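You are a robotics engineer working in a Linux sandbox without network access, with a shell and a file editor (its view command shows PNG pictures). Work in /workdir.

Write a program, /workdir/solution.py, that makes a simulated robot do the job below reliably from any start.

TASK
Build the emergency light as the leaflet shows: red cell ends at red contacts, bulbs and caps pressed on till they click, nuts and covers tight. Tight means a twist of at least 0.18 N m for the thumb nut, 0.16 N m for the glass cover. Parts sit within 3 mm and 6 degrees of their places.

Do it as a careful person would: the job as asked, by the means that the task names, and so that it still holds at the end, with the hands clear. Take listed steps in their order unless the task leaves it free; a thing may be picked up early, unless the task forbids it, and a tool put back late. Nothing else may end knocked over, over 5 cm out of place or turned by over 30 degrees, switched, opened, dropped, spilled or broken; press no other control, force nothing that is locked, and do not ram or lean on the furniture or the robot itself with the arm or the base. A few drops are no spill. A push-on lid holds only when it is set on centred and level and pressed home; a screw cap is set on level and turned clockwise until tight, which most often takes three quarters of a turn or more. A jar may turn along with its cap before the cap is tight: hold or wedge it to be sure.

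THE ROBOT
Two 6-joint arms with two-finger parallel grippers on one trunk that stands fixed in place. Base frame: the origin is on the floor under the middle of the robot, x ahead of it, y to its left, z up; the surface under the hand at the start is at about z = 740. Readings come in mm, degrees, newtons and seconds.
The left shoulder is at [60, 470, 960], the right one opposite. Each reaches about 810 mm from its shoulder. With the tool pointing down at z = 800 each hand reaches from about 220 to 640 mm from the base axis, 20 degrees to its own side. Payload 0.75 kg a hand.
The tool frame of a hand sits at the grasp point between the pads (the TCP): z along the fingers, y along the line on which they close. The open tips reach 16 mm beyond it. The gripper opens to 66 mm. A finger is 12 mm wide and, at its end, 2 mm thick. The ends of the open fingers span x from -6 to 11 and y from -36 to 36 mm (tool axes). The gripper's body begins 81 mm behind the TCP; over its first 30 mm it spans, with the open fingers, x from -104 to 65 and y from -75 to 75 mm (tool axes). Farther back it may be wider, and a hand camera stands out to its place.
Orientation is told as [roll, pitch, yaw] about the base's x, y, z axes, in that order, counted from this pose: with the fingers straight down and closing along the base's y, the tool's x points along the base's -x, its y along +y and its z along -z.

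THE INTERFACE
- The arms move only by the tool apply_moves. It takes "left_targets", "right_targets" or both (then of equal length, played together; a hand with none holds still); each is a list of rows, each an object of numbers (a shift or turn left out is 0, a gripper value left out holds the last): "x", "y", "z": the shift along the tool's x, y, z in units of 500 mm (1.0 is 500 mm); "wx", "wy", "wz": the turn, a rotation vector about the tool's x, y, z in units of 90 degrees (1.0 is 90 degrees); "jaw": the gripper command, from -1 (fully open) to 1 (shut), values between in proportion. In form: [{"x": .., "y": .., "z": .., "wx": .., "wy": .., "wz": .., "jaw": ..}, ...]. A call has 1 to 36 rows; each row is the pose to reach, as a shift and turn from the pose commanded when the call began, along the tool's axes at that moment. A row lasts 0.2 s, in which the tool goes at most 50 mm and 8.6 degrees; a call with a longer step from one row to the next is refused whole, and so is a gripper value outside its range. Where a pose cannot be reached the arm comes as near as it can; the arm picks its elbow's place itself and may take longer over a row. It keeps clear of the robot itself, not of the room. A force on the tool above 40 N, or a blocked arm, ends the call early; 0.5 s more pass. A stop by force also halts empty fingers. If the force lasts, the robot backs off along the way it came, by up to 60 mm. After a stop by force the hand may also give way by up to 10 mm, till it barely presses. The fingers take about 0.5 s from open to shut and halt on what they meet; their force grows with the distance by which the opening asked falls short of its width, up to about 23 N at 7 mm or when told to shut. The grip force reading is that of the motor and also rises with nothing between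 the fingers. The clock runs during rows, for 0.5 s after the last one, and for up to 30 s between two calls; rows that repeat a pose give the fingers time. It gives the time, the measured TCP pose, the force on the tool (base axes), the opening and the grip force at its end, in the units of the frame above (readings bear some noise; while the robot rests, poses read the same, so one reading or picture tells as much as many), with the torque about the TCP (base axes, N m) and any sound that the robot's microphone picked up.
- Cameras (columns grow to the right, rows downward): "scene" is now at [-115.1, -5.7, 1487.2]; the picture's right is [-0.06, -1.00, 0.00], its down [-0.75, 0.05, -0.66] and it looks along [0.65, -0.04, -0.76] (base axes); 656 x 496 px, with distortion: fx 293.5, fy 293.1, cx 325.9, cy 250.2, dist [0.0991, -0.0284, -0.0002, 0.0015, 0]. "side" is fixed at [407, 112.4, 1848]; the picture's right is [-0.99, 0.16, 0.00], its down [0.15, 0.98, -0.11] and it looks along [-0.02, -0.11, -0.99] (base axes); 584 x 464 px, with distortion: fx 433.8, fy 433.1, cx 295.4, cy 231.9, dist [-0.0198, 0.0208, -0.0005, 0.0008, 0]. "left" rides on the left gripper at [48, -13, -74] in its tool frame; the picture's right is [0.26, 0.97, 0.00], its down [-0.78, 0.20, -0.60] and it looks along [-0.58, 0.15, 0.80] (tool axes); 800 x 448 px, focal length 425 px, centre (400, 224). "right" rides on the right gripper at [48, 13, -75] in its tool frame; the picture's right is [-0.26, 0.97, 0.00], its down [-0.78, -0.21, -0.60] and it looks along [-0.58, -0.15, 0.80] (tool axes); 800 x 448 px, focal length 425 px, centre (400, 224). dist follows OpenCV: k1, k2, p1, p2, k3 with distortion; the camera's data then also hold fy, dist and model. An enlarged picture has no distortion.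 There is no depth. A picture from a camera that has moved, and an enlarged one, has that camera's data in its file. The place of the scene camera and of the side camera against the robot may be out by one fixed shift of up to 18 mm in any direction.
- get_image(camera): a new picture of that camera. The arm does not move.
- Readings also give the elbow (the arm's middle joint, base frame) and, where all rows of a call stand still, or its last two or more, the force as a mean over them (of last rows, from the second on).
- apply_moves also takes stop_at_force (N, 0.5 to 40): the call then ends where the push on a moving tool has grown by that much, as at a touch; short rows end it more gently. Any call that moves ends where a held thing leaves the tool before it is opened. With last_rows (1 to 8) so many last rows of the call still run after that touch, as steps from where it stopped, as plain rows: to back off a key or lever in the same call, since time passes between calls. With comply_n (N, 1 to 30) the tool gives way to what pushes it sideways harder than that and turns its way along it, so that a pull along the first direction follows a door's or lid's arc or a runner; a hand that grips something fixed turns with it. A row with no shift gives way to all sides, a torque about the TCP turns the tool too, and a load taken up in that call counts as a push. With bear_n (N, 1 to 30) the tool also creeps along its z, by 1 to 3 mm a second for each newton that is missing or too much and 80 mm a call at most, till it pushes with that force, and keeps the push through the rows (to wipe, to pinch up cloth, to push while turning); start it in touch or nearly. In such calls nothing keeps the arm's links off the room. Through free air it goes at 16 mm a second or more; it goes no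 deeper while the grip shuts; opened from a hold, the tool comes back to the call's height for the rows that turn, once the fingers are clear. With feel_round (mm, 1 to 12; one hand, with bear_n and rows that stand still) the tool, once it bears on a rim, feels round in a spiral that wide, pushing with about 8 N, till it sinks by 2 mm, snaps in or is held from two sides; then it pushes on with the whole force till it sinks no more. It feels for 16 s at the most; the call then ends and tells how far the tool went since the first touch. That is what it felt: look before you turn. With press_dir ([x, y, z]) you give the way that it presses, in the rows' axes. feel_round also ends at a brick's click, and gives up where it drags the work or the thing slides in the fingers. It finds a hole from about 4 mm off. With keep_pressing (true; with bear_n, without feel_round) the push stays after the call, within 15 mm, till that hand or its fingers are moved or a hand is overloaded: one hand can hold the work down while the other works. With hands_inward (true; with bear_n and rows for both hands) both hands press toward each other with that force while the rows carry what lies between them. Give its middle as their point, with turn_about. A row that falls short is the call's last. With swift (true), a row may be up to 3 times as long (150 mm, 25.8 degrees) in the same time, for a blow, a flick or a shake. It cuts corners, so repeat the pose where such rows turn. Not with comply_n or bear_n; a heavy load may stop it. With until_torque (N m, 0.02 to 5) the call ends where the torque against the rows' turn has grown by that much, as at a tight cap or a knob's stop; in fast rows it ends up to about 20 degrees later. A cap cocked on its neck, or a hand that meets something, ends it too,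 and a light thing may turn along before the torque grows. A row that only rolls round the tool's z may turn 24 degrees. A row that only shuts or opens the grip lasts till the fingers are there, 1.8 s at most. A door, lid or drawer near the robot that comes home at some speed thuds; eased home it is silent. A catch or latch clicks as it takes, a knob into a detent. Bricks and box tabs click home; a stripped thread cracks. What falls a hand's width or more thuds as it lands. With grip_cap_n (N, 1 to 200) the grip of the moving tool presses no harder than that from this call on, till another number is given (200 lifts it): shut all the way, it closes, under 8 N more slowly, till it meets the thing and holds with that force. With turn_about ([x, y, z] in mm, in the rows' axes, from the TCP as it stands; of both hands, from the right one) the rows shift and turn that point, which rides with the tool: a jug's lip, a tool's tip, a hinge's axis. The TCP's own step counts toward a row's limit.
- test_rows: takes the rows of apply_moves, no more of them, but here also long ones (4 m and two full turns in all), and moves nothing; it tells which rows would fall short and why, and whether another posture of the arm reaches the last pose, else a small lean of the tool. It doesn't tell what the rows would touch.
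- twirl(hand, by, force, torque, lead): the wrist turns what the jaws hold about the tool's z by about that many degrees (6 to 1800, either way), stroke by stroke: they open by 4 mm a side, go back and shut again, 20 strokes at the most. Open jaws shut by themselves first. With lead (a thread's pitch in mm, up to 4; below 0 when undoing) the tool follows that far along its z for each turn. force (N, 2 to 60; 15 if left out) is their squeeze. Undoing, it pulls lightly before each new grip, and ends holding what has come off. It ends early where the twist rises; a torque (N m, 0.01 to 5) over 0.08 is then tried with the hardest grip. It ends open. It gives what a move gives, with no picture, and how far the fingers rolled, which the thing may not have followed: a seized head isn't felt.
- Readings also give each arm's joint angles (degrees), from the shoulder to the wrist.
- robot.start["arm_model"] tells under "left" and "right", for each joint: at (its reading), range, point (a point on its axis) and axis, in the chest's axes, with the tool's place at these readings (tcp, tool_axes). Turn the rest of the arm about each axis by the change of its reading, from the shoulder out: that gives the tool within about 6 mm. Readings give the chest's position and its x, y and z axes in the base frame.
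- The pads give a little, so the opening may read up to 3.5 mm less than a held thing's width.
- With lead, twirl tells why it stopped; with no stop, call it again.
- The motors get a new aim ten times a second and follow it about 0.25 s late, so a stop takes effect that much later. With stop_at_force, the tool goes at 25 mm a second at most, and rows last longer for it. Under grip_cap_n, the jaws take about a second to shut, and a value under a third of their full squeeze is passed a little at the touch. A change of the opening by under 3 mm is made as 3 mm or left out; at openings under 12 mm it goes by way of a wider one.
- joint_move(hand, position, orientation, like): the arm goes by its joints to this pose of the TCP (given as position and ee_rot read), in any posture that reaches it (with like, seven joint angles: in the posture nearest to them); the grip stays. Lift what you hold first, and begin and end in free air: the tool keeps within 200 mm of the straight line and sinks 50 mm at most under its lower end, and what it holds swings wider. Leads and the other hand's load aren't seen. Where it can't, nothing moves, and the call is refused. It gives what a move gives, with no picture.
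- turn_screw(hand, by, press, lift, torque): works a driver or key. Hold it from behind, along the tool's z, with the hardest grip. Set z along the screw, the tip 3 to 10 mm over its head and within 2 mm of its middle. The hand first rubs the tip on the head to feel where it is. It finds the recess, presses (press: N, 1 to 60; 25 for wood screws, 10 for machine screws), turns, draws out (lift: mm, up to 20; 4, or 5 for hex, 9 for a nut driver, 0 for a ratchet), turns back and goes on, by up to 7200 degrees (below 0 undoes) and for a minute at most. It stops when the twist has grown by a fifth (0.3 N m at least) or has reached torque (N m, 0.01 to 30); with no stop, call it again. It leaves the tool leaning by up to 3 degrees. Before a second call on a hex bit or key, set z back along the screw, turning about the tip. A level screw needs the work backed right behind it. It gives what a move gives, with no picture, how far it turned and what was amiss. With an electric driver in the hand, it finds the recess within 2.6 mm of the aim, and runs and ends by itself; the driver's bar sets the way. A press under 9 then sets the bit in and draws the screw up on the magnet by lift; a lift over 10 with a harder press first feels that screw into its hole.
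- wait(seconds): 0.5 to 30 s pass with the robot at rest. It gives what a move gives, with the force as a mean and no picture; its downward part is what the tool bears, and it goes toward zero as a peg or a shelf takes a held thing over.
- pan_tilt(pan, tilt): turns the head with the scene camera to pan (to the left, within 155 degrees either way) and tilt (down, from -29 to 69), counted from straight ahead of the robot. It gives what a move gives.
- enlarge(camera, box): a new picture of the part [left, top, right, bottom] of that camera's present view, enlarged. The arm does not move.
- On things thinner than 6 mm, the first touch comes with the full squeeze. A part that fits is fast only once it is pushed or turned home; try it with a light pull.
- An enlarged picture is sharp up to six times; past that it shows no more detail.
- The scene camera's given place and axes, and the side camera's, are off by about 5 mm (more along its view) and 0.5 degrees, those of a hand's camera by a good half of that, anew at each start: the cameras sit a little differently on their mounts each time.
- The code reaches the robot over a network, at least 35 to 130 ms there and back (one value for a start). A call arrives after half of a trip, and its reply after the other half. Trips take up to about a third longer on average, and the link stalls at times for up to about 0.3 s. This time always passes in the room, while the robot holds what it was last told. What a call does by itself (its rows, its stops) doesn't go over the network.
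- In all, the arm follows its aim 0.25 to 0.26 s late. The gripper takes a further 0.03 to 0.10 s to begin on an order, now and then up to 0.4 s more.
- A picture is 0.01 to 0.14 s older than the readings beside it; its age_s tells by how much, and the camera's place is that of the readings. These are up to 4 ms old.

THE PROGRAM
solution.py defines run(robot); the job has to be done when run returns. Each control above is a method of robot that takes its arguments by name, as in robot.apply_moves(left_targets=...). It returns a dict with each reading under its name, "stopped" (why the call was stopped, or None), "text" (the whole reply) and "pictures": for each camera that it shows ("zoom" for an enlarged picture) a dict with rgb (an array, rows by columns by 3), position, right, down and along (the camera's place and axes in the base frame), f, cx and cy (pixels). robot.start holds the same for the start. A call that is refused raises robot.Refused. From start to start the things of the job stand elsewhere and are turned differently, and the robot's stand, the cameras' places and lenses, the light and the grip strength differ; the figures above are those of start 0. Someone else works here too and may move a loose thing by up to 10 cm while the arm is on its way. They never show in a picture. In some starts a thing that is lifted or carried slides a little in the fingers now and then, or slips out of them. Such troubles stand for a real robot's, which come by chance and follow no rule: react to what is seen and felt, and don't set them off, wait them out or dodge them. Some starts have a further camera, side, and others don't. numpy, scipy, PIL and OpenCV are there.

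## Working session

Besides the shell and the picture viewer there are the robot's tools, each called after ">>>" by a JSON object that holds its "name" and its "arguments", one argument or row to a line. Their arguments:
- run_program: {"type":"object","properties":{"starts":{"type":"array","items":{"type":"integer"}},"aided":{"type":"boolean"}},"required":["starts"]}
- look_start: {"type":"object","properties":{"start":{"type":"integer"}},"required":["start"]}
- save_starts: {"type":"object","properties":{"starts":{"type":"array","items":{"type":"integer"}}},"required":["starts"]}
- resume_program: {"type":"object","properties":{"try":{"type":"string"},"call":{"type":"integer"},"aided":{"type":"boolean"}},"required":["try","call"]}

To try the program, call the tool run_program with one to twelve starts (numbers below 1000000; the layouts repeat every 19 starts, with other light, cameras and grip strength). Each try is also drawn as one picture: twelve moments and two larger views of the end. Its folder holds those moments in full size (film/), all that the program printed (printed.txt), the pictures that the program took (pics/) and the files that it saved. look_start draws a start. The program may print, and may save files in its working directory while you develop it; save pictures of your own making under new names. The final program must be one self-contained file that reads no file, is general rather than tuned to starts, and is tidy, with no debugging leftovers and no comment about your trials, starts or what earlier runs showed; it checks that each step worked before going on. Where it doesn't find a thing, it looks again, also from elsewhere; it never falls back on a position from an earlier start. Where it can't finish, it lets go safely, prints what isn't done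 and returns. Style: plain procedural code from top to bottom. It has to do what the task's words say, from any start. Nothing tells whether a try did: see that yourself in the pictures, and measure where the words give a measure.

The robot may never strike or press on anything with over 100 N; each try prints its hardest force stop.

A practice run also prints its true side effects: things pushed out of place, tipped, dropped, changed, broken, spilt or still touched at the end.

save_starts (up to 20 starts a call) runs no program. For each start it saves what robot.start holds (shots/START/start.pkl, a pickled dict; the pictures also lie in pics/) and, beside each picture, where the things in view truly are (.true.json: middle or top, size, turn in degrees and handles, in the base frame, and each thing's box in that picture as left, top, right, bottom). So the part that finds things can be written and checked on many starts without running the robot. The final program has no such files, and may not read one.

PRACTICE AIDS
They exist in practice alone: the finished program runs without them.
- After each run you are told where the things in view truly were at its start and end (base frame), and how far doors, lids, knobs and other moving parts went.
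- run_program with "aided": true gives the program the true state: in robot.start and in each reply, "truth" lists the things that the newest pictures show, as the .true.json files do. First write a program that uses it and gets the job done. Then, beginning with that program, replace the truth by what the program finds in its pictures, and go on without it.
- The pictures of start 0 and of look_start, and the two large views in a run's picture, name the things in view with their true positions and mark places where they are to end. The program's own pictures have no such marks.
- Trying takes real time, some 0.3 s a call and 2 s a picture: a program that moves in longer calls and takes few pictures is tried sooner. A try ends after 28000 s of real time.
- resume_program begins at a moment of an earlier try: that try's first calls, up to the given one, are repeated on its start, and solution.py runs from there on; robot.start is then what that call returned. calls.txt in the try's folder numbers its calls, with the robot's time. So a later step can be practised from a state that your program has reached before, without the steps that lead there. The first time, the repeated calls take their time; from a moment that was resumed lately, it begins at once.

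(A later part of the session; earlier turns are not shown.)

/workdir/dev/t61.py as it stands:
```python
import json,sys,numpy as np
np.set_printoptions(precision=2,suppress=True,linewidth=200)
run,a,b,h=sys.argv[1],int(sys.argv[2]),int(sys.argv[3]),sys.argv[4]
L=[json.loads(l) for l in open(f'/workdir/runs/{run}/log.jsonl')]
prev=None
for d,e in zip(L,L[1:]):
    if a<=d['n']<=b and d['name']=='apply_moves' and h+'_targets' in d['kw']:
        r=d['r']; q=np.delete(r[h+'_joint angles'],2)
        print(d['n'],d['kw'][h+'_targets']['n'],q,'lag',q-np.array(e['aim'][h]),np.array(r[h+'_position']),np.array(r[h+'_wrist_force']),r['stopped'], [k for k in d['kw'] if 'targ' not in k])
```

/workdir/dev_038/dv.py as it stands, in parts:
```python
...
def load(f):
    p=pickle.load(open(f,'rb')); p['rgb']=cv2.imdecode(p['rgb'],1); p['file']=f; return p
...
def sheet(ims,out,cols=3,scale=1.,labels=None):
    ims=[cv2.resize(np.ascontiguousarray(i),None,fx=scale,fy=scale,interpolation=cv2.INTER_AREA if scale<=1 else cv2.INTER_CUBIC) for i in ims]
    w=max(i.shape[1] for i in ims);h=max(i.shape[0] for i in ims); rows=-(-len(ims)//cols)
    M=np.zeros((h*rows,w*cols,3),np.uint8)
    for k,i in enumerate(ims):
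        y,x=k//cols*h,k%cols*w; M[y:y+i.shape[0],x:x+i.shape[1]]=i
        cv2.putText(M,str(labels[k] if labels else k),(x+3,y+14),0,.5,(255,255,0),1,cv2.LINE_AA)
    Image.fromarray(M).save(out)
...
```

>>> {"name": "run_program", "arguments": {
  "starts": [50,52,53,56]
}}

```text
start 50: the program ran to its end; ended at 815 s after 428 calls; force stops 0; side effects: none; picture: runs/048_start50/film.png
truly, at the start (base frame, mm): emergency light housing middle [473.0, 102.0, 770.0], turned -90.0 degrees; battery cell middle [437.0, 425.0, 749.0], turned 93.0 degrees; battery cell middle [509.0, 412.0, 754.0], turned -7.0 degrees; battery cell middle [611.0, 320.0, 749.0], turned 152.0 degrees; battery cell middle [590.0, 242.0, 749.0], turned -68.0 degrees; charger module middle [358.0, 481.0, 754.0], turned 139.0 degrees; mains terminal middle [396.0, 329.0, 749.0], turned 155.0 degrees; surge module middle [575.0, 146.0, 752.0], turned 178.0 degrees; front plate middle [300.0, 73.0, 765.0], turned -91.0 degrees; spot reflector middle [579.0, 3.0, 757.0], turned 163.0 degrees; spot reflector middle [447.0, -265.0, 757.0], turned -26.0 degrees; thumb nut middle [360.0, 244.0, 752.0], turned -91.0 degrees; spot bulb middle [403.0, -90.0, 753.0], turned -14.0 degrees; glass cover middle [524.0, -109.0, 760.0], turned -135.0 degrees; thumb nut middle [282.0, 302.0, 752.0], turned 50.0 degrees; spot bulb middle [387.0, -174.0, 753.0], turned 47.0 degrees
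truly, at the end (base frame, mm): emergency light housing middle [447.0, 155.0, 770.0], turned -98.0 degrees; battery cell middle [451.0, 175.0, 761.0], turned -8.0 degrees; battery cell middle [455.0, 208.0, 761.0], turned 171.0 degrees; battery cell middle [445.0, 142.0, 761.0], turned 172.0 degrees; battery cell middle [461.0, 239.0, 761.0], turned -9.0 degrees; charger module middle [440.0, 109.0, 766.0], turned 81.0 degrees; mains terminal middle [410.0, 76.0, 761.0], turned 81.0 degrees; surge module middle [463.0, 68.0, 764.0], turned 81.0 degrees; front plate middle [300.0, 73.0, 765.0], turned -91.0 degrees; spot reflector middle [579.0, 3.0, 757.0], turned 163.0 degrees; spot reflector middle [447.0, -265.0, 757.0], turned -26.0 degrees; thumb nut middle [360.0, 244.0, 752.0], turned -91.0 degrees; spot bulb middle [403.0, -90.0, 753.0], turned -14.0 degrees; glass cover middle [524.0, -109.0, 760.0], turned -135.0 degrees; thumb nut middle [282.0, 302.0, 752.0], turned 50.0 degrees; spot bulb middle [387.0, -174.0, 753.0], turned 47.0 degrees
Trying again: the left hand has no proper hold of the cell.
Trying again: something has slipped out of the left hand.
Trying again: the left hand has no proper hold of the cell.
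Trying again: the left hand has no proper hold of the cell.
Trying again: the left hand has no proper hold of the cell.
Trying again: the left hand has no proper hold of the cell.
Stopped: enough. Not done: front plate, thumb nut, green cap, red cap, bulb, reflector, glass cover.

start 52: the program ran to its end; ended at 459 s after 158 calls; force stops 1, the hardest at 40 N; side effects: none; picture: runs/048_start52/film.png
truly, at the start (base frame, mm): emergency light housing middle [537.0, 112.0, 770.0], turned -93.0 degrees; battery cell middle [669.0, 478.0, 749.0], turned -65.0 degrees; battery cell middle [534.0, 383.0, 754.0], turned 6.0 degrees; battery cell middle [538.0, 342.0, 754.0], turned 6.0 degrees; battery cell middle [416.0, 329.0, 749.0], turned -24.0 degrees; charger module middle [505.0, 526.0, 754.0], turned 145.0 degrees; mains terminal middle [616.0, 332.0, 749.0], turned 49.0 degrees; surge module middle [351.0, 403.0, 752.0], turned -132.0 degrees; front plate middle [340.0, 124.0, 765.0], turned -91.0 degrees; spot reflector middle [361.0, -288.0, 757.0], turned 166.0 degrees; spot reflector middle [449.0, -271.0, 757.0], turned -7.0 degrees; thumb nut middle [426.0, 409.0, 752.0], turned -107.0 degrees; spot bulb middle [507.0, -125.0, 753.0], turned -54.0 degrees; glass cover middle [609.0, -112.0, 760.0], turned -49.0 degrees; thumb nut middle [332.0, 345.0, 752.0], turned -114.0 degrees; spot bulb middle [556.0, -186.0, 753.0], turned -84.0 degrees
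truly, at the end (base frame, mm): emergency light housing middle [486.0, 135.0, 770.0], turned -93.0 degrees; battery cell middle [669.0, 478.0, 749.0], turned -65.0 degrees; battery cell middle [534.0, 383.0, 754.0], turned 6.0 degrees; battery cell middle [538.0, 342.0, 754.0], turned 6.0 degrees; battery cell middle [479.0, 184.0, 761.0], turned 87.0 degrees; charger module middle [505.0, 526.0, 754.0], turned 145.0 degrees; mains terminal middle [616.0, 332.0, 749.0], turned 49.0 degrees; surge module middle [351.0, 403.0, 752.0], turned -132.0 degrees; front plate middle [340.0, 124.0, 765.0], turned -91.0 degrees; spot reflector middle [361.0, -288.0, 757.0], turned 166.0 degrees; spot reflector middle [449.0, -271.0, 757.0], turned -7.0 degrees; thumb nut middle [426.0, 409.0, 752.0], turned -107.0 degrees; spot bulb middle [507.0, -125.0, 753.0], turned -54.0 degrees; glass cover middle [609.0, -112.0, 760.0], turned -49.0 degrees; thumb nut middle [332.0, 345.0, 752.0], turned -114.0 degrees; spot bulb middle [556.0, -186.0, 753.0], turned -84.0 degrees
Trying again: the left hand has no proper hold of the cell.
Trying again: something has slipped out of the left hand.
Trying again: the left hand has no proper hold of the cell.
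Trying again: the fingers do not get round the cell.
Trying again: the hands find no way to bring a cell to its place.
Trying again: the hands find no way to bring a cell to its place.
Trying again: the hands find no way to bring a cell to its place.
Stopped: the hands find no way to bring a cell to its place. Not done: cell, surge module, mains terminal, charger module, front plate, thumb nut, green cap, red cap, bulb, reflector, glass cover.

start 53: the program ran to its end; ended at 800 s after 432 calls; force stops 0; side effects: none; picture: runs/048_start53/film.png
truly, at the start (base frame, mm): emergency light housing middle [510.0, 126.0, 770.0], turned -93.0 degrees; battery cell middle [423.0, 472.0, 749.0], turned 174.0 degrees; battery cell middle [623.0, 454.0, 754.0], turned -2.0 degrees; battery cell middle [622.0, 412.0, 754.0], turned -2.0 degrees; battery cell middle [558.0, 339.0, 749.0], turned -91.0 degrees; charger module middle [591.0, 588.0, 754.0], turned -18.0 degrees; mains terminal middle [393.0, 381.0, 749.0], turned 112.0 degrees; surge module middle [380.0, 566.0, 752.0], turned 165.0 degrees; front plate middle [352.0, 154.0, 765.0], turned -93.0 degrees; spot reflector middle [500.0, -168.0, 757.0], turned 120.0 degrees; spot reflector middle [389.0, -195.0, 757.0], turned 69.0 degrees; thumb nut middle [314.0, 375.0, 752.0], turned -105.0 degrees; spot bulb middle [328.0, -40.0, 753.0], turned -69.0 degrees; glass cover middle [452.0, -85.0, 760.0], turned -102.0 degrees; thumb nut middle [348.0, 445.0, 752.0], turned 120.0 degrees; spot bulb middle [375.0, -114.0, 753.0], turned -53.0 degrees
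truly, at the end (base frame, mm): emergency light housing middle [500.0, 216.0, 770.0], turned -106.0 degrees; battery cell middle [514.0, 267.0, 761.0], turned 164.0 degrees; battery cell middle [505.0, 235.0, 761.0], turned -17.0 degrees; battery cell middle [495.0, 204.0, 761.0], turned 164.0 degrees; battery cell middle [524.0, 298.0, 761.0], turned -16.0 degrees; charger module middle [591.0, 588.0, 754.0], turned -18.0 degrees; mains terminal middle [393.0, 381.0, 749.0], turned 112.0 degrees; surge module middle [525.0, 165.0, 768.0], turned 164.0 degrees; front plate middle [350.0, 154.0, 765.0], turned -95.0 degrees; spot reflector middle [500.0, -168.0, 757.0], turned 120.0 degrees; spot reflector middle [389.0, -195.0, 757.0], turned 69.0 degrees; thumb nut middle [314.0, 375.0, 752.0], turned -105.0 degrees; spot bulb middle [328.0, -40.0, 753.0], turned -69.0 degrees; glass cover middle [452.0, -85.0, 760.0], turned -102.0 degrees; thumb nut middle [348.0, 445.0, 752.0], turned 120.0 degrees; spot bulb middle [375.0, -114.0, 753.0], turned -53.0 degrees
Trying again: the left hand has no proper hold of the cell.
Trying again: the left hand has no proper hold of the cell.
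Trying again: the left hand has no proper hold of the cell.
Trying again: the left hand has no proper hold of the cell.
Trying again: the left hand has no proper hold of the surge module.
Trying again: the hands find no way to bring a surge module to its place.
Trying again: the hands find no way to bring a surge module to its place.
Trying again: the hands find no way to bring a surge module to its place.
Trying again: the hands find no way to bring a surge module to its place.
Trying again: the hands find no way to bring a surge module to its place.
Trying again: the hands find no way to bring a surge module to its place.
Stopped: the hands find no way to bring a surge module to its place. Not done: surge module, mains terminal, charger module, front plate, thumb nut, green cap, red cap, bulb, reflector, glass cover.

start 56: the program ran to its end; ended at 870 s after 427 calls; force stops 0; side effects: none; picture: runs/048_start56/film.png
truly, at the start (base frame, mm): emergency light housing middle [416.0, 54.0, 770.0], turned -90.0 degrees; battery cell middle [545.0, 459.0, 749.0], turned 68.0 degrees; battery cell middle [362.0, 373.0, 754.0], turned 7.0 degrees; battery cell middle [367.0, 331.0, 754.0], turned 7.0 degrees; battery cell middle [500.0, 269.0, 749.0], turned -3.0 degrees; charger module middle [418.0, 572.0, 754.0], turned -123.0 degrees; mains terminal middle [255.0, 505.0, 749.0], turned -12.0 degrees; surge module middle [572.0, 292.0, 752.0], turned -92.0 degrees; front plate middle [244.0, 114.0, 765.0], turned -87.0 degrees; spot reflector middle [531.0, 128.0, 757.0], turned -38.0 degrees; spot reflector middle [444.0, -235.0, 757.0], turned 27.0 degrees; thumb nut middle [296.0, 298.0, 752.0], turned -19.0 degrees; spot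 bulb middle [340.0, -135.0, 753.0], turned -73.0 degrees; glass cover middle [477.0, -155.0, 760.0], turned 109.0 degrees; thumb nut middle [220.0, 381.0, 752.0], turned -62.0 degrees; spot bulb middle [396.0, -159.0, 753.0], turned 90.0 degrees
truly, at the end (base frame, mm): emergency light housing middle [394.0, 86.0, 770.0], turned -96.0 degrees; battery cell middle [392.0, 73.0, 761.0], turned 174.0 degrees; battery cell middle [404.0, 171.0, 761.0], turned -6.0 degrees; battery cell middle [400.0, 139.0, 761.0], turned 174.0 degrees; battery cell middle [397.0, 105.0, 761.0], turned -6.0 degrees; charger module middle [390.0, 40.0, 766.0], turned -96.0 degrees; mains terminal middle [359.0, 7.0, 761.0], turned 84.0 degrees; surge module middle [413.0, 1.0, 764.0], turned -96.0 degrees; front plate middle [244.0, 114.0, 765.0], turned -87.0 degrees; spot reflector middle [531.0, 128.0, 757.0], turned -38.0 degrees; spot reflector middle [444.0, -235.0, 757.0], turned 27.0 degrees; thumb nut middle [296.0, 298.0, 752.0], turned -19.0 degrees; spot bulb middle [340.0, -135.0, 753.0], turned -73.0 degrees; glass cover middle [477.0, -155.0, 760.0], turned 109.0 degrees; thumb nut middle [220.0, 381.0, 752.0], turned -62.0 degrees; spot bulb middle [396.0, -159.0, 753.0], turned 90.0 degrees
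Trying again: the left hand has no proper hold of the cell.
Trying again: the left hand has no proper hold of the cell.
Trying again: the left hand has no proper hold of the cell.
Trying again: the left hand has no proper hold of the cell.
Trying again: the cell has turned in the fingers.
Stopped: enough. Not done: front plate, thumb nut, green cap, red cap, bulb, reflector, glass cover.
```

```bash
cd /workdir && export OMP_NUM_THREADS=1; awk '$1>=74' runs/048_start52/notes.txt | grep -v 'survey' | cut -c1-140 | head -24; echo; grep -A7 'DROP surge' runs/048_start53/notes.txt | grep -v survey | cut -c1-140; ls runs/048_start52/p0{09,1}* | tr '\n' ' ' | sed 's,runs/048_start52/,,g'; echo; ls runs/048_start53/p04* | tr '\n' ' ' | sed 's,runs/048_start53/,,g'
```

```text
74 t169 DROP cell
77 t174 TROUBLE the left hand has no proper hold of the cell
92 t210 examined cell [503.2 149.2 770.0] 0.63 [498.2 143.5 758.4] 10.58
92 t210 ===== cell left relay 3.17 8.00 [498.2 143.5] [410.0 530.0] [-10.4 29.3 112.1 -0.0 47.0 -10.6]
94 t244 hover cell 0.97 [1.0 1.8 -2.3 -0.0 0.0 -0.1]
97 t248 closed 16.80 18 [1.1 -0.7 1.9 -0.1 -0.1 -0.0] 26.50
99 t249 in hand 0.91 [0.7 0.5 -1.4 0.1 -0.9 -0.8] 16.80 4 0.00 0
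99 t249 route 3 20.86
100 t251 TROUBLE something has slipped out of the left hand
115 t290 examined cell [471.6 160.7 770.0] 0.50 [478.7 177.1 752.5] 0.00
115 t290 ===== cell left relay 12.49 24.00 [478.7 177.1] [400.0 490.0] [-4.1 36.7 101.3 0.4 66.5 -4.8]
115 t290 route 1 10.46
117 t323 hover cell 0.93 [-0.2 1.6 -2.9 0.0 -0.0 0.2]
120 t332 closed 23.20 18 [-0.3 -1.1 0.7 -0.2 -0.1 0.0] 25.80
120 t332 TROUBLE the left hand has no proper hold of the cell
135 t370 examined cell [470.6 160.7 770.0] 0.50 [477.9 177.6 752.0] 0.00
135 t370 ===== cell left relay 10.12 0.00 [477.9 177.6] [400.0 490.0] [-4.7 24.9 120.4 1.8 35.2 -6.3]
135 t370 route 1 10.27
137 t405 hover cell 0.95 [0.6 -1.3 -3.9 -0.1 0.0 0.1]
142 t411 STOP [34.8 45.4 74.5 1.8 60.2 -60.8] [34.9 46.4 74.7 1.8 59.4 -60.6] [-9.0 5.7 1.2]
144 t414 TROUBLE the fingers do not get round the cell
149 t420 TROUBLE the hands find no way to bring a cell to its place
152 t420 TROUBLE the hands find no way to bring a cell to its place
155 t420 TROUBLE the hands find no way to bring a cell to its place

374 t713 DROP surge module
377 t717 TROUBLE the left hand has no proper hold of the surge module
395 t747 examined surge module [534.8 169.9 770.0] 0.55 [528.0 168.8 755.5] 0.00
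395 t747 TROUBLE the hands find no way to bring a surge module to its place
p0090.pkl p0092.pkl p0094.pkl p0099.pkl p0105.pkl p0106.pkl p0107.pkl p0109.pkl p0111.pkl p0113.pkl p0115.pkl p0117.pkl p0125.pkl p0126.pkl p0127.pkl p0129.pkl p0131.pkl p0133.pkl p0135.pkl p0137.pkl p0147.pkl p0148.pkl p0149.pkl p0150.pkl p0151.pkl p0152.pkl p0153.pkl p0154.pkl p0155.pkl p0156.pkl p0157.pkl p0158.pkl 
p0400.pkl p0401.pkl p0402.pkl p0403.pkl p0404.pkl p0405.pkl p0406.pkl p0407.pkl p0408.pkl p0409.pkl p0410.pkl p0411.pkl p0412.pkl p0413.pkl p0414.pkl p0415.pkl p0416.pkl p0417.pkl p0418.pkl p0419.pkl p0420.pkl p0421.pkl p0422.pkl p0423.pkl p0424.pkl p0425.pkl p0426.pkl p0427.pkl p0428.pkl p0429.pkl p0430.pkl p0431.pkl p0432.pkl 
```

```bash
cd /workdir && export OMP_NUM_THREADS=1; python - <<'E'
import sys; sys.path.insert(0,'/workdir/dev')
from dv import *
ps=[load(f'/workdir/runs/048_start52/p{n:04d}.pkl') for n in (94,99,117,137)]+[load(f'/workdir/runs/048_start53/p{n:04d}.pkl') for n in (393,395)]
sheet([p['rgb'] for p in ps],'/workdir/v.png',2,.8,[p['file'][-8:-4]+p['cam'] for p in ps])
E
python dev/t61.py 048_start52 99 101 left; python dev/t61.py 048_start52 117 121 left;  python dev/t61.py 048_start52 137 145 left
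```

```text
100 2 [36.1 44.5 60.4 -0.7 74.9 82.5] lag [ 0.04 -0.03 -0.06  0.01 -0.03 -0.02] [500.3 152.4 854.8] [ 4.2 -3.6 -0.5] stopped in row 2 (left hand): the held thing left the tool; the commanded pose is now the measured one []
101 6 [36.1 44.5 60.  -0.8 75.  82.6] lag [ 0.04  1.17 -0.02 -0.09  0.03  0.08] [502.1 151.3 857.2] [14.9 -9.9 -3.4] None []
118 3 [24.1 38.9 88.5 32.6 49.2 86.4] lag [-0.04  0.29  0.01 -0.07  0.16  0.15] [482.6 191.6 793.6] [ 1.5 -1.1  4.9] None []
119 3 [24.2 41.3 88.8 34.1 46.7 84.4] lag [-0.01  0.25 -0.03 -0.05  0.12  0.11] [481.4 190.8 772.1] [1.9 0.3 5.4] None []
120 3 [24.2 41.4 89.  34.4 47.1 84.3] lag [-0.01  0.35  0.17  0.25  0.52  0.01] [479.3 190.8 771. ] [-6.4  3.2  8.8] None []
121 4 [24.2 41.4 89.  34.5 47.2 84.3] lag [-0.02  1.06  0.39  0.11  0.06 -0.  ] [479.2 190.8 771.1] [-2.1  2.1  1.5] None []
138 3 [ 35.1  44.3  73.8   1.6  62.3 -60.6] lag [-0.06  0.31  0.67 -0.12  0.19 -0.18] [479.3 169.9 792.2] [-12.1   8.9   3.5] None []
139 2 [ 34.9  44.3  74.4   1.7  61.9 -60.6] lag [ 0.13  1.8   0.02 -0.15  0.2  -0.11] [478.  171.7 789.6] [13.9 -9.9 -5. ] None []
140 3 [ 34.8  45.2  75.    1.8  59.9 -60.6] lag [ 0.06  0.31  0.06 -0.05  0.19 -0.05] [479.  172.2 778.8] [-0.5  0.1 21.1] None []
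141 2 [ 34.8  45.4  74.6   1.8  59.8 -60.7] lag [-0.13  0.31  0.74  0.08  0.19 -0.18] [480.9 171.1 778.9] [-17.7  12.6  30.6] None []
142 2 [ 34.8  45.4  74.5   1.8  60.2 -60.8] lag [-0.02 -0.02  0.02 -0.03  0.05 -0.  ] [480.  171.1 779. ] [-9.   5.7  1.2] stopped in row 2 (left hand): the force on the tool passed its limit at 40 N (the readings are from after the stop); the commanded pose is now the measured one []
143 2 [ 34.8  45.4  74.5   1.8  59.9 -60.7] lag [-0.17  0.27 -0.23  0.07  0.17 -0.05] [480.8 170.8 779.3] [ 1.4 -1.4  0.3] None []
144 2 [ 34.8  45.2  74.8   1.8  59.3 -60.8] lag [-0.17  0.53  0.04  0.11  0.17 -0.14] [481.4 170.3 779.3] [ 4.9 -1.7  9.3] None []
145 4 [ 34.8  41.2  74.    1.7  64.2 -60.8] lag [-0.17  2.03  0.84  0.01 -0.23 -0.14] [480.7 170.8 819.5] [ 1.8 -1.6 -8.2] None []
```

View /workdir/v.png

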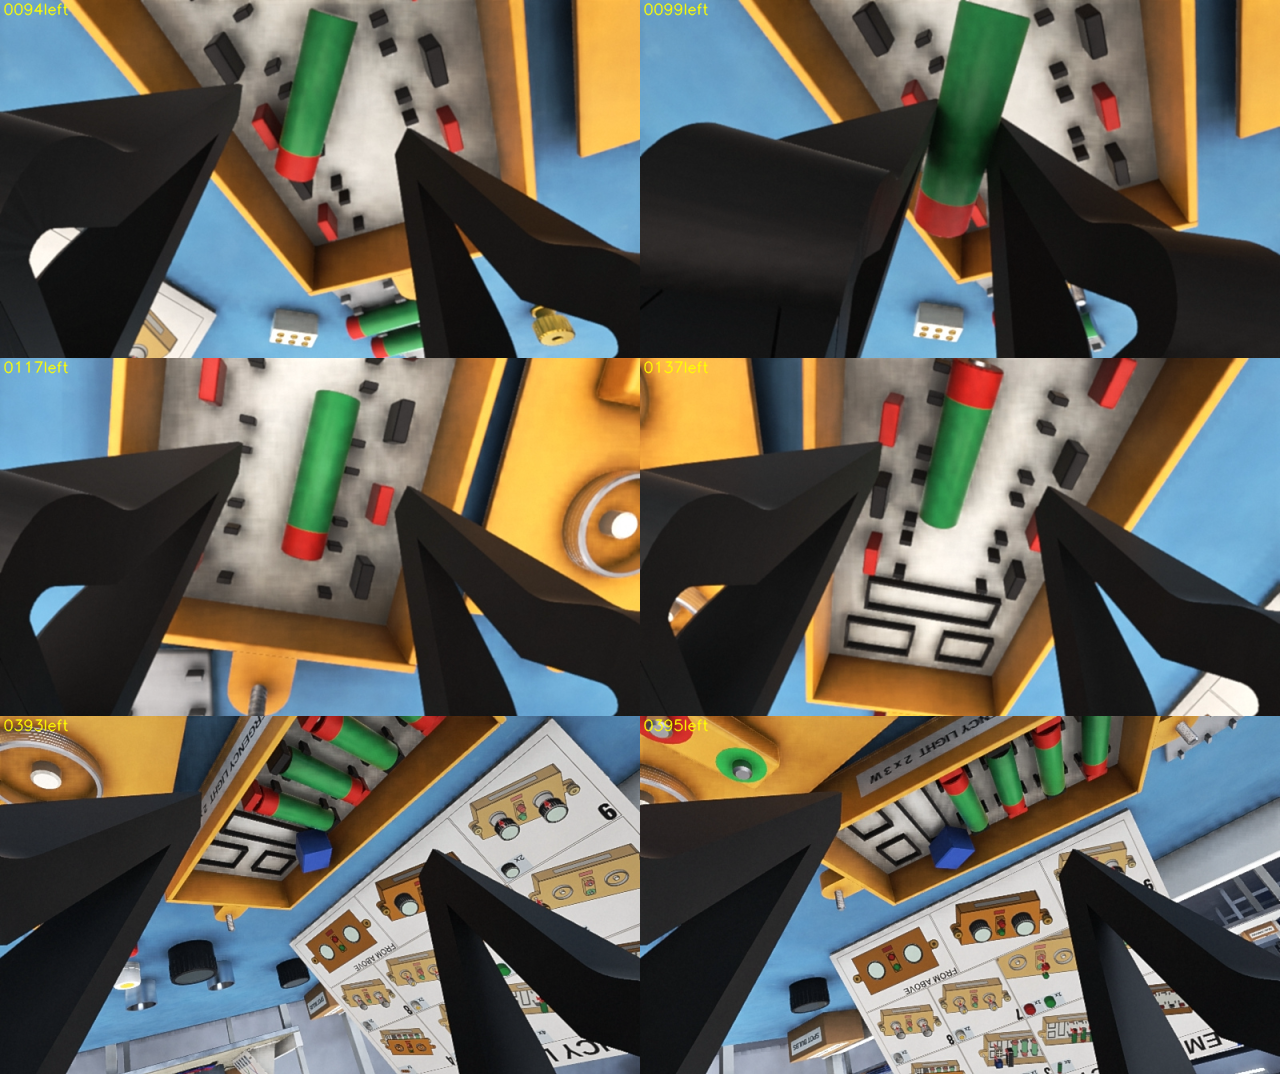

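```bash
cd /workdir; ls; ls dev; cat dev/mk.sh; wc -l dev/p*.py
```

```text
dev
dev_027
dev_035
dev_036
dev_038
mont.py
pics
runs
shots
solution.py
start0
v
v.png
v2.png
all0.py
all1.py
base0.py
dv.py
e1.py
e10.py
e11.py
e12.py
e13.py
e14.py
e15.py
e16.py
e17.py
e18.py
e19.py
e2.py
e20.py
e21.py
e22.py
e23.py
e24.py
e25.py
e3.py
e4.py
e5.py
e6.py
e7.py
e8.py
e9.py
ed.py
full.py
h5.py
harness.py
jl.py
kin.py
mk.sh
models0.py
mv.py
nt.sh
p1_robot.py
p2_vision.py
p3_shapes.py
p4_find.py
p5_room.py
p6_calib.py
p7_plan.py
p8_handle.py
p9_job.py
pv.py
sh.py
t1.py
t10.py
t11.py
t12.py
t13.py
t14.py
t15.py
t16.py
t17.py
t18.py
t19.py
t2.py
t20.py
t21.py
t22.py
t23.py
t24.py
t25.py
t26.py
t27.py
t28.py
t29.py
t3.py
t30.py
t31.py
t32.py
t33.py
t34.py
t35.py
t36.py
t37.py
t38.py
t39.py
t4.py
t40.py
t41.py
t42.py
t43.py
t44.py
t45.py
t46.py
t47.py
t48.py
t49.py
t5.py
t50.py
t51.py
t52.py
t53.py
t54.py
t55.py
t56.py
t57.py
t58.py
t59.py
t6.py
t60.py
t61.py
t62.py
t63.py
t64.py
t65.py
t66.py
t67.py
t68.py
t69.py
t7.py
t70.py
t71.py
t72.py
t8.py
t9.py
tw.sh
vis.py
cd /workdir; cat dev/p[0-9]_*.py dev/harness.py dev/$1.py > solution.py; python -m pyflakes solution.py 2>/dev/null | head; python -c "import ast;ast.parse(open('/workdir/solution.py').read())"
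   327 dev/p1_robot.py
   231 dev/p2_vision.py
    71 dev/p3_shapes.py
   166 dev/p4_find.py
   145 dev/p5_room.py
   292 dev/p6_calib.py
   281 dev/p7_plan.py
   394 dev/p8_handle.py
   162 dev/p9_job.py
     7 dev/pv.py
  2076 total
```

```bash
cd /workdir; cat dev/p1*.py dev/p5*.py
```

```text
from itertools import islice, product

import cv2
import numpy as np
from scipy.optimize import least_squares
from scipy.spatial.transform import Rotation as Rot

# ---------------------------------------------------------------- poses and kinematics

HANDS = ('left', 'right')
SIDE = {'left': 1.0, 'right': -1.0}
SHOULDER = {hand: np.array([60.0, 470.0 * SIDE[hand], 960.0]) for hand in HANDS}
UPPER_ARM, FOREARM, PALM, ELBOW_BEND = 305.83, 300.05, 199.7, 11.22
TABLE_Z = 740.0
UP = np.array([0.0, 0.0, 1.0])
FINGERS_DOWN = np.diag([-1.0, 1.0, -1.0])

world = {}
arms = {hand: {} for hand in HANDS}


class Trouble(Exception):
    """A step has not worked."""


def turn(x=0.0, y=0.0, z=0.0):
    """The rotation matrix of a rotation vector in degrees."""
    return cv2.Rodrigues(np.radians([float(x), float(y), float(z)]))[0]


def turn_of(R):
    return Rot.from_matrix(R).as_rotvec(degrees=True)


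def frame(R=np.eye(3), p=(0, 0, 0)):
    T = np.eye(4)
    T[:3, :3], T[:3, 3] = R, p
    return T


def level(x, y, z, yaw=0.0):
    return frame(turn(z=yaw), (x, y, z))


def heading(T):
    return np.degrees(np.arctan2(T[1, 0] - T[0, 1], T[0, 0] + T[1, 1]))


def slant(T):
    return np.degrees(np.arccos(np.clip(T[2, 2], -1, 1)))


def inverse(T):
    return frame(T[:3, :3].T, -T[:3, :3].T @ T[:3, 3])


def carry(T, points):
    return np.asarray(points, float) @ T[:3, :3].T + T[:3, 3]


def nudged(T, change):
    """A pose shifted (mm) and turned (degrees) along and about the base's axes."""
    return frame(turn(*change[3:]) @ T[:3, :3], T[:3, 3] + change[:3])


def shifted(T, shift):
    return frame(T[:3, :3], T[:3, 3] + shift)


def gap_between(T, other):
    """The change that nudges the other pose into T."""
    return np.r_[T[:3, 3] - other[:3, 3], turn_of(T[:3, :3] @ other[:3, :3].T)]


def forward(hand, q):
    s = SIDE[hand]
    swing = turn(z=-s * q[0])
    upper, fore = swing @ turn(y=q[1] + ELBOW_BEND), swing @ turn(y=q[1] + q[2])
    R = fore @ turn(z=-s * q[3]) @ turn(y=q[4]) @ turn(z=-s * q[5])
    return frame(R, SHOULDER[hand] + upper[:, 2] * UPPER_ARM + fore[:, 2] * FOREARM + R[:, 2] * PALM)


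def backward(hand, T):
    s = SIDE[hand]
    wrist = T[:3, 3] - T[:3, 2] * PALM - SHOULDER[hand]
    bend = np.arccos(np.clip((wrist @ wrist - UPPER_ARM ** 2 - FOREARM ** 2) / (2 * UPPER_ARM * FOREARM), -1, 1))
    swing = np.arctan2(wrist[1], wrist[0])
    lean = np.arctan2(np.hypot(*wrist[:2]), wrist[2]) - np.arctan2(FOREARM * np.sin(bend), UPPER_ARM + FOREARM * np.cos(bend))
    M = (turn(z=np.degrees(swing)) @ turn(y=np.degrees(lean + bend))).T @ T[:3, :3]
    q = [-s * swing, lean, bend, -s * np.arctan2(M[1, 2], M[0, 2]), np.arccos(np.clip(M[2, 2], -1, 1)), -s * np.arctan2(M[2, 1], -M[2, 0])]
    return np.degrees(q) + (0, -ELBOW_BEND, ELBOW_BEND, 0, 0, 0)


def levers(hand, q, point=(0, 0, 0)):
    """How a point that rides with the tool shifts and turns for one degree of each joint."""
    ride = frame(p=point)
    return np.array([gap_between(forward(hand, q + 0.01 * e) @ ride, forward(hand, q) @ ride) / 0.01 for e in np.eye(6)]).T


def true_pose(hand, q, trim=None):
    """Where the tool truly is at these joint readings. The trim holds six joint offsets and a shift of the shoulder."""
    trim = arms[hand]['trim'] if trim is None else trim
    return shifted(forward(hand, q + trim[:6]), trim[6:9])


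def camera_mount(hand, trim=None):
    trim = arms[hand]['trim'] if trim is None else trim
    return nudged(arms[hand]['mount'], trim[9:])


def joints_for(hand, T):
    trim = arms[hand]['trim']
    return backward(hand, shifted(T, -trim[6:9])) - trim[:6]


def reachable(hand, T):
    q = joints_for(hand, T)
    return bool((q > (-100, -40, 30, -85, 12, -168)).all() and (q < (100, 69, 160, 85, 120, 168)).all())


# ---------------------------------------------------------------- moving the arms

STIFFNESS = np.array([0.75, 4.6, 4.0, 1.36, 0.65, 0.18])  # N m for each degree that a joint stays off its aim


def ask(control, **arguments):
    try:
        reply = getattr(world['robot'], control)(**arguments)
    except world['robot'].Refused as refusal:
        raise Trouble(f'the robot refused a call ({refusal})')
    if 'left_position' in reply:
        take_reading(reply)
    return reply


def take_reading(reply):
    """Notes the joint readings, made finer by the reading of the tool's pose, and any click."""
    world['reading'] = reply
    world['clicks'] += 'snap' in str(reply.get('heard'))
    weight = np.array([0.5, 0.5, 0.5, 1, 1, 1])
    for hand in HANDS:
        q = np.delete(reply[hand + '_joint angles'], 2)
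        J = levers(hand, q) * weight[:, None]
        arms[hand]['q'] = q + np.linalg.solve(J.T @ J + np.eye(6), J.T @ (gap_between(read_pose(hand), forward(hand, q)) * weight))


def read_pose(hand):
    angles = world['reading'][hand + '_ee_rot']
    return frame(Rot.from_euler('xyz', angles, degrees=True).as_matrix() @ FINGERS_DOWN, world['reading'][hand + '_position'])


def joints(hand):
    return arms[hand]['q']


def tool(hand):
    return true_pose(hand, joints(hand))


def opening(hand):
    return world['reading'][hand + '_finger_gap']


def play_of(hand, q):
    """By how much each joint stays off its aim when it turns up and when it turns down: sag, less or plus friction."""
    outward = forward(hand, q)[:3, 2] @ turn(z=-SIDE[hand] * q[0])[:, 0]
    elbow_load = np.sin(np.radians(q[1] + q[2])) + 0.4 * outward
    shoulder_load = np.sin(np.radians(q[1] + ELBOW_BEND)) + 0.7 * elbow_load
    return (np.array([-0.15, 0.2 * shoulder_load, 0.0, -0.1, -0.24, -0.15]),
            np.array([0.15, 1.4 * shoulder_load, 0.9 * elbow_load, 0.1, 0.16, 0.15]))


def resting_aim(hand):
    """The aim under which no joint is about to slip either way."""
    return joints(hand) - np.mean(play_of(hand, joints(hand)), 0)


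def infer_aim(hand, before):
    """In free air a joint rests within its play, and at its edge if it has just turned. That keeps the noted aim true."""
    q = joints(hand)
    rising, falling = play_of(hand, q)
    lag = np.clip(q - arms[hand]['aim'], rising, falling)
    moved = np.clip((np.abs(q - before) - 0.1) / 0.4, 0, 0.8)
    arms[hand]['aim'] = q - lag - (np.where(q > before, rising, falling) - lag) * moved


def send(hand, rows, aim, gap=None, **options):
    """Plays rows that end at the given aim; gives the reply."""
    if gap is not None:
        rows = [dict(row, jaw=float(np.clip(1 - gap / 33, -1, 1))) for row in rows]
    reply = ask('apply_moves', **{hand + '_targets': rows}, **options)
    astray = reply['stopped'] or 'out of reach' in reply['text'] or 'bear_n' in options
    arms[hand]['aim'] = joints(hand) if astray else np.array(aim)
    if 'left the tool' in str(reply['stopped']):
        raise Trouble(f'something has slipped out of the {hand} hand')
    return reply


def play(hand, path, gap=None, **options):
    """Sends the arm's aim through a list of joint angles."""
    steps = [inverse(forward(hand, arms[hand]['aim'])) @ forward(hand, q) for q in path]
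    rows = [dict(zip(('x', 'y', 'z', 'wx', 'wy', 'wz'), np.r_[T[:3, 3] / 500, turn_of(T[:3, :3]) / 90].tolist())) for T in steps]
    return send(hand, rows, path[-1], gap, **options)


def joint_path(hand, last, stride):
    """Even steps from the present aim to another one, the last of them twice."""
    first = arms[hand]['aim']
    count = rows_needed(hand, first, last, stride)
    return [first + (last - first) * (i + 1) / count for i in range(count)] + [last]


def rows_needed(hand, first, last, stride):
    poses = [forward(hand, first + (last - first) * s) for s in np.linspace(0, 1, 9)]
    steps = np.array([gap_between(a, b) for a, b in zip(poses, poses[1:])])
    return int(8 * max(np.linalg.norm(steps[:, :3], axis=1).max() / stride, np.linalg.norm(steps[:, 3:], axis=1).max() / 8)) + 1


def stagger(hand, goal, gap):
    """Turns shoulder and elbow by turns, the one that lifts the hand first, so that their friction doesn't add up."""
    first = joints(hand)
    count = int(np.abs(goal - first)[1:3].max() / 2.5) + 1
    step = (goal - first) / count
    lead = 1 if step[1] < step[2] else 2
    for i in range(count):
        for joint, q in ((lead, first + step * i + (np.eye(6)[lead] - np.eye(6)[4]) * step[lead]), (3 - lead, first + step * (i + 1))):
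            lag = np.where(np.where(np.isin(range(6), (1, 2)), step[joint], step) > 0, *play_of(hand, q))
            if play(hand, joint_path(hand, q - lag, 10), gap)['stopped']:
                raise Trouble(f'the {hand} hand was stopped')


def follow(hand, path, goal, gap):
    """Plays a path. The friction of a stretched arm can pass for a push and stop it; then it goes on more gently."""
    for i in range(0, len(path), 36):
        if play(hand, path[i:i + 36], gap)['stopped']:
            note('STOP', joints(hand), goal, np.array(world['reading'][hand + '_wrist_force']))
            return stagger(hand, goal, gap)


def travel(hand, T, gap=None):
    """A long move through free air, joint by joint."""
    goal, before = joints_for(hand, T), joints(hand)
    follow(hand, joint_path(hand, goal - np.where(goal > before, *play_of(hand, goal)), 42), goal, gap)
    infer_aim(hand, before)


def slide(hand, T, gap=None, stride=20.0, free=True):
    """A short straight move that takes up the play of each joint as it goes. Unless free, it may end in touch."""
    before = now = joints(hand)
    start = tool(hand)
    change = gap_between(T, start)
    count = min(int(max(np.linalg.norm(change[:3]) / stride, np.linalg.norm(change[3:]) / 5)) + 1, 35)
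    path, lag = [], now - arms[hand]['aim']
    for i in range(count):
        q = joints_for(hand, nudged(start, change * (i + 1) / count))
        lag = lag + (np.where(q > now, *play_of(hand, q)) - lag) * np.clip(np.abs(q - now) / 0.15, 0, 0.9)
        path.append(q - lag)
        now = q
    follow(hand, path + path[-1:], now, gap)
    if free:
        infer_aim(hand, before)


def settle(hand, T, within, tries):
    """Corrects the tool's place until the readings say that it is there."""
    for _ in range(tries):
        if np.linalg.norm(gap_between(T, tool(hand)) * (1, 1, 0.6, 1, 1, 1)) < within:
            return
        slide(hand, T)


def lead(hand, q, point, force):
    """By how much each joint's aim has to be set off for a point of the tool to push with that force."""
    return force @ np.degrees(levers(hand, q + arms[hand]['trim'][:6], point)[:3]) / 1000 / STIFFNESS


def tow(hand, T):
    """Drags the held thing over the table, taking some of its weight. While it lags the pull grows, up to a limit."""
    pull, way = 5.0, gap_between(T, tool(hand))[:2]
    for _ in range(45):
        before, miss = tool(hand), gap_between(T, tool(hand))[:3] * (1, 1, 0)
        distance = np.linalg.norm(miss)
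        if miss[:2] @ way < 12 * np.linalg.norm(way) or pull > 13:
            return
        q = joints_for(hand, shifted(T, -miss * max(1 - 10 / distance, 0)))
        aim = q - np.where(q > joints(hand), *play_of(hand, q)) + lead(hand, q, (0, 0, 0), pull * miss / distance + 3 * UP)
        stopped = play(hand, joint_path(hand, aim, 15))['stopped']
        note('tow', miss, pull, np.array(world['reading'][hand + '_wrist_force']), gap_between(tool(hand), T)[2:], bool(stopped))
        pull += np.clip((8 - np.linalg.norm(gap_between(tool(hand), before)[:2])) / 5, -1.5, 1.5)


def bear_down(hand, q, point, force):
    """Presses straight down from a posture with a point of the tool."""
    rising, falling = play_of(hand, q)
    aim = q - np.where(np.isin(range(6), (1, 2)), rising, (rising + falling) / 2) + lead(hand, q, point, -force * UP)
    play(hand, joint_path(hand, aim, 6) + [aim])


def relax(hand):
    """Takes the push off the tool; slowly, or the hand would jump."""
    play(hand, joint_path(hand, resting_aim(hand), 3))


def roll(hand, by, step, sink=0.0, **options):
    """Rolls the tool clockwise by so many degrees, while it sinks along its axis."""
    shares = np.linspace(0, 1, int(abs(by) / step) + 2)[1:]
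    aim = backward(hand, forward(hand, arms[hand]['aim']) @ frame(p=sink * UP)) - np.eye(6)[5] * SIDE[hand] * by
    return send(hand, [dict(wz=by * share / 90, z=sink * share / 500) for share in shares.tolist()], aim, **options)


def set_jaws(hand, gap):
    play(hand, [arms[hand]['aim']] * 3, gap)
    return opening(hand)


def wake(robot):
    """Reads how the cameras sit on the hands; they are trimmed later."""
    world.update(robot=robot, scene=robot.start['pictures']['scene'], scene_shift=np.zeros(3), things=[], clicks=0, slides=[], misses=[], failed=[])
    take_reading(robot.start)
    for hand in HANDS:
        picture = robot.start['pictures'][hand]
        arms[hand].update(trim=np.zeros(15), mount=inverse(read_pose(hand)) @ camera_pose(picture), aim=resting_aim(hand), held=None)


def camera_pose(picture):
    axes = np.c_[picture['right'], picture['down'], picture['along']]
    return frame(Rot.from_matrix(axes).as_matrix(), picture['position'])


# ---------------------------------------------------------------- room to move

def things_of(name):
    return [thing for thing in world['things'] if thing['kind'] == name]


def loose(name):
    """The things of a kind that may be taken next: one that has missed its seat goes first."""
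    things = [thing for thing in things_of(name) if 'seat' not in thing]
    return [thing for thing in things if thing.get('astray')] or things


def built():
    """The housing and all that sits in it."""
    return [thing for thing in world['things'] if 'seat' in thing]


def map_room(plan):
    """Notes the heights of what stands on the table besides the things of the job: low racks, the sloping leaflet and steep boxes."""
    taken = cv2.dilate(covered(plan, world['things']).astype(np.uint8), np.ones((15, 15))) > 0
    other = cv2.morphologyEx((~bare_table(plan) & ~taken).astype(np.uint8), cv2.MORPH_OPEN, np.ones((5, 5)))
    stand = covered(plan, [world['stand']])
    tall = cv2.morphologyEx(other * ~stand, cv2.MORPH_OPEN, np.ones((75, 75)))
    tall[:, :max(int(project(plan, (500, 0, TABLE_Z))[0]), 0)] = 0
    tall = cv2.dilate(tall, np.ones((17, 17)))
    _, labels, sizes, _ = cv2.connectedComponentsWithStats(tall)
    slopes = cv2.dilate(np.where(sizes[:, cv2.CC_STAT_HEIGHT] > 300, 1.4, 6.0)[labels] * tall, np.ones((101, 1)))
    world['room'] = dict(plan=plan, low=np.where(stand, 12.0, 1.5) * other, high=np.minimum(slopes.cumsum(1), 300),
                         tall=tall > 0, bare=(other + tall == 0) & ~taken, table=bare_table(plan))


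def pixels_at(plan, points):
    """The rows and columns of a plan view that show the points."""
    pixels = np.clip(project(plan, points).round().astype(int), 0, np.array(plan['seen'].shape[::-1]) - 1)
    return tuple(pixels.T[::-1])


def room_height(points):
    """How high the room is built up under the points; a tall thing counts where the scene camera has it in line with the point."""
    room = world['room']
    under = pixels_at(room['plan'], points * (1, 1, 0) + TABLE_Z * UP)
    heights = np.maximum(room['low'][under], room['high'][under] * room['tall'][pixels_at(room['plan'], points)])
    return np.where(points[:, 0] < PLATFORM_X + 4, PLATFORM_Z, TABLE_Z + heights)


def distance_to(solids, T, points):
    """About how far the nearest of the points is from the solids."""
    local = carry(inverse(T), points)[:, None]
    dx, dy, z = np.abs(local[..., 0] - solids[:, 1]), np.abs(local[..., 1] - solids[:, 2]), local[..., 2]
    radius, a, b = np.hypot(dx, dy), solids[:, 5], solids[:, 6]
    flat = np.where(solids[:, 0], np.maximum(radius - a, np.where(b > 0, b - radius, -99)), np.maximum(dx - a, dy - b))
    return np.maximum(flat, np.maximum(solids[:, 3] - z, z - solids[:, 4])).min()


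def clearance(points, ignore=()):
    """How far the points stay from everything on the table, up to 30 mm."""
    least = min((points[:, 2] - room_height(points)).min(), 30)
    for thing in world['things']:
        if not any(thing is other for other in ignore):
            offset = points - thing['pose'][:3, 3]
            near = (np.hypot(offset[:, 0], offset[:, 1]) < reach_of(thing) + 30) & (offset[:, 2] < KINDS[thing['kind']]['height'] + 50)
            if near.any():
                least = min(least, distance_to(*body(thing), points[near]))
    return least


def finger_skin(gap):
    """Points on the two fingers, in the tool frame."""
    back = np.array([0, 4, 9, 14, 20, 27, 35, 45, 57, 71.0])
    return np.array([((-3.4 - 0.19 * b) * (1 - u) + (8.5 + 0.25 * b) * u, s * (gap / 2 + v * (2 + 0.35 * b)), 16 - b)
                     for b in back for u in (0, 0.5, 1) for v in (0, 1) for s in (-1, 1)])


# The rail of the fingers, the camera, the block behind the hand and the wrist.
BODY_SKIN = np.array([(x, y, z) for xs, ys, zs in (((-22, 22), np.linspace(-76, 76, 9), (-64, -92)), ((38, 52, 66), (-27, 0, 27), (-70, -97)),
                                                   ((-55, -82, -110), (-28, 0, 28), (-101, -140)), ((-38, 38), (-38, 38), (-130, -190)))
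                      for x in xs for y in ys for z in zs], float)


def hand_clearance(T, gap, ignore=()):
    """The room round the fingers; the body of the hand has to have 6 mm more."""
    return min(clearance(carry(T, finger_skin(gap)), ignore), clearance(carry(T, BODY_SKIN)) - 6)


def way_clearance(hand, poses):
    """The least room that the hand and what it holds have on the way through the poses."""
    stops = [joints(hand)] + [joints_for(hand, T) for T in poses]
    held, least = arms[hand]['held'], 30
    for first, last in zip(stops, stops[1:]):
        count = rows_needed(hand, first, last, 25) + 1
        for i in range(1, count + 1):
            T = true_pose(hand, first + (last - first) * i / count)
            least = min(least, hand_clearance(T, opening(hand), [held]))
            if held:
                least = min(least, clearance(carry(T @ arms[hand]['grip'], foot_of(held)), [held]))
    return least


def foot_of(thing):
    """Points round the foot of a thing, in its own frame."""
    kind = KINDS[thing['kind']]
    a, b = kind['half']
    if not kind['fold']:
        return np.array([(a * np.cos(t), a * np.sin(t), 0) for t in np.linspace(0, 2 * np.pi, 13)] + [(0, 0, 0)])
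    points = np.array([(x, y, 0) for x in np.linspace(-a, a, int(a / 5) + 2) for y in np.linspace(-b, b, int(b / 5) + 2)])
    return points[(np.abs(points[:, 0]) < 118) | (np.abs(points[:, 1]) < 15)]


def within_reach(hand, T):
    """The pose, or the nearest one towards the shoulder that the hand can reach."""
    inward = (SHOULDER[hand] - T[:3, 3]) * (1, 1, 0)
    poses = (shifted(T, inward / np.linalg.norm(inward) * step) for step in range(0, 200, 5))
    return next((pose for pose in poses if reachable(hand, pose)), T)


def go(hand, T, gap=None):
    """Brings the hand through free air to a pose: directly, or else higher and nearer to the robot."""
    start = tool(hand)
    middle = true_pose(hand, (joints(hand) + joints_for(hand, T)) / 2)
    detours = [[]] + [[shifted(pose, (min(-back, 0) * (pose[0, 3] > 400), 0, rise)) for pose in poses]
                      for rise, back in ((35, 0), (70, 0), (70, 70), (120, 130)) for poses in ([middle], [start, T], [start, middle, T])]
    best, route = -np.inf, [T]
    for detour in detours:
        poses = [within_reach(hand, pose) for pose in detour] + [T]
        room = way_clearance(hand, poses)
        if room > best + 3:
            best, route = room, poses
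        if best > 14:
            break
    note('route', len(route), best) if len(route) > 1 or best < 14 else None
    for pose in route:
        travel(hand, pose, gap)


def park(hand):
    """Moves a hand out of the other's way and out of the scene camera's view."""
    T = frame(attitude(30 * SIDE[hand]), (270, 700 * SIDE[hand], 960))
    if np.linalg.norm(tool(hand)[:3, 3] - T[:3, 3]) > 40:
        (go if 'room' in world else travel)(hand, T)


def make_way(hand):
    park(HANDS[1 - HANDS.index(hand)])
```

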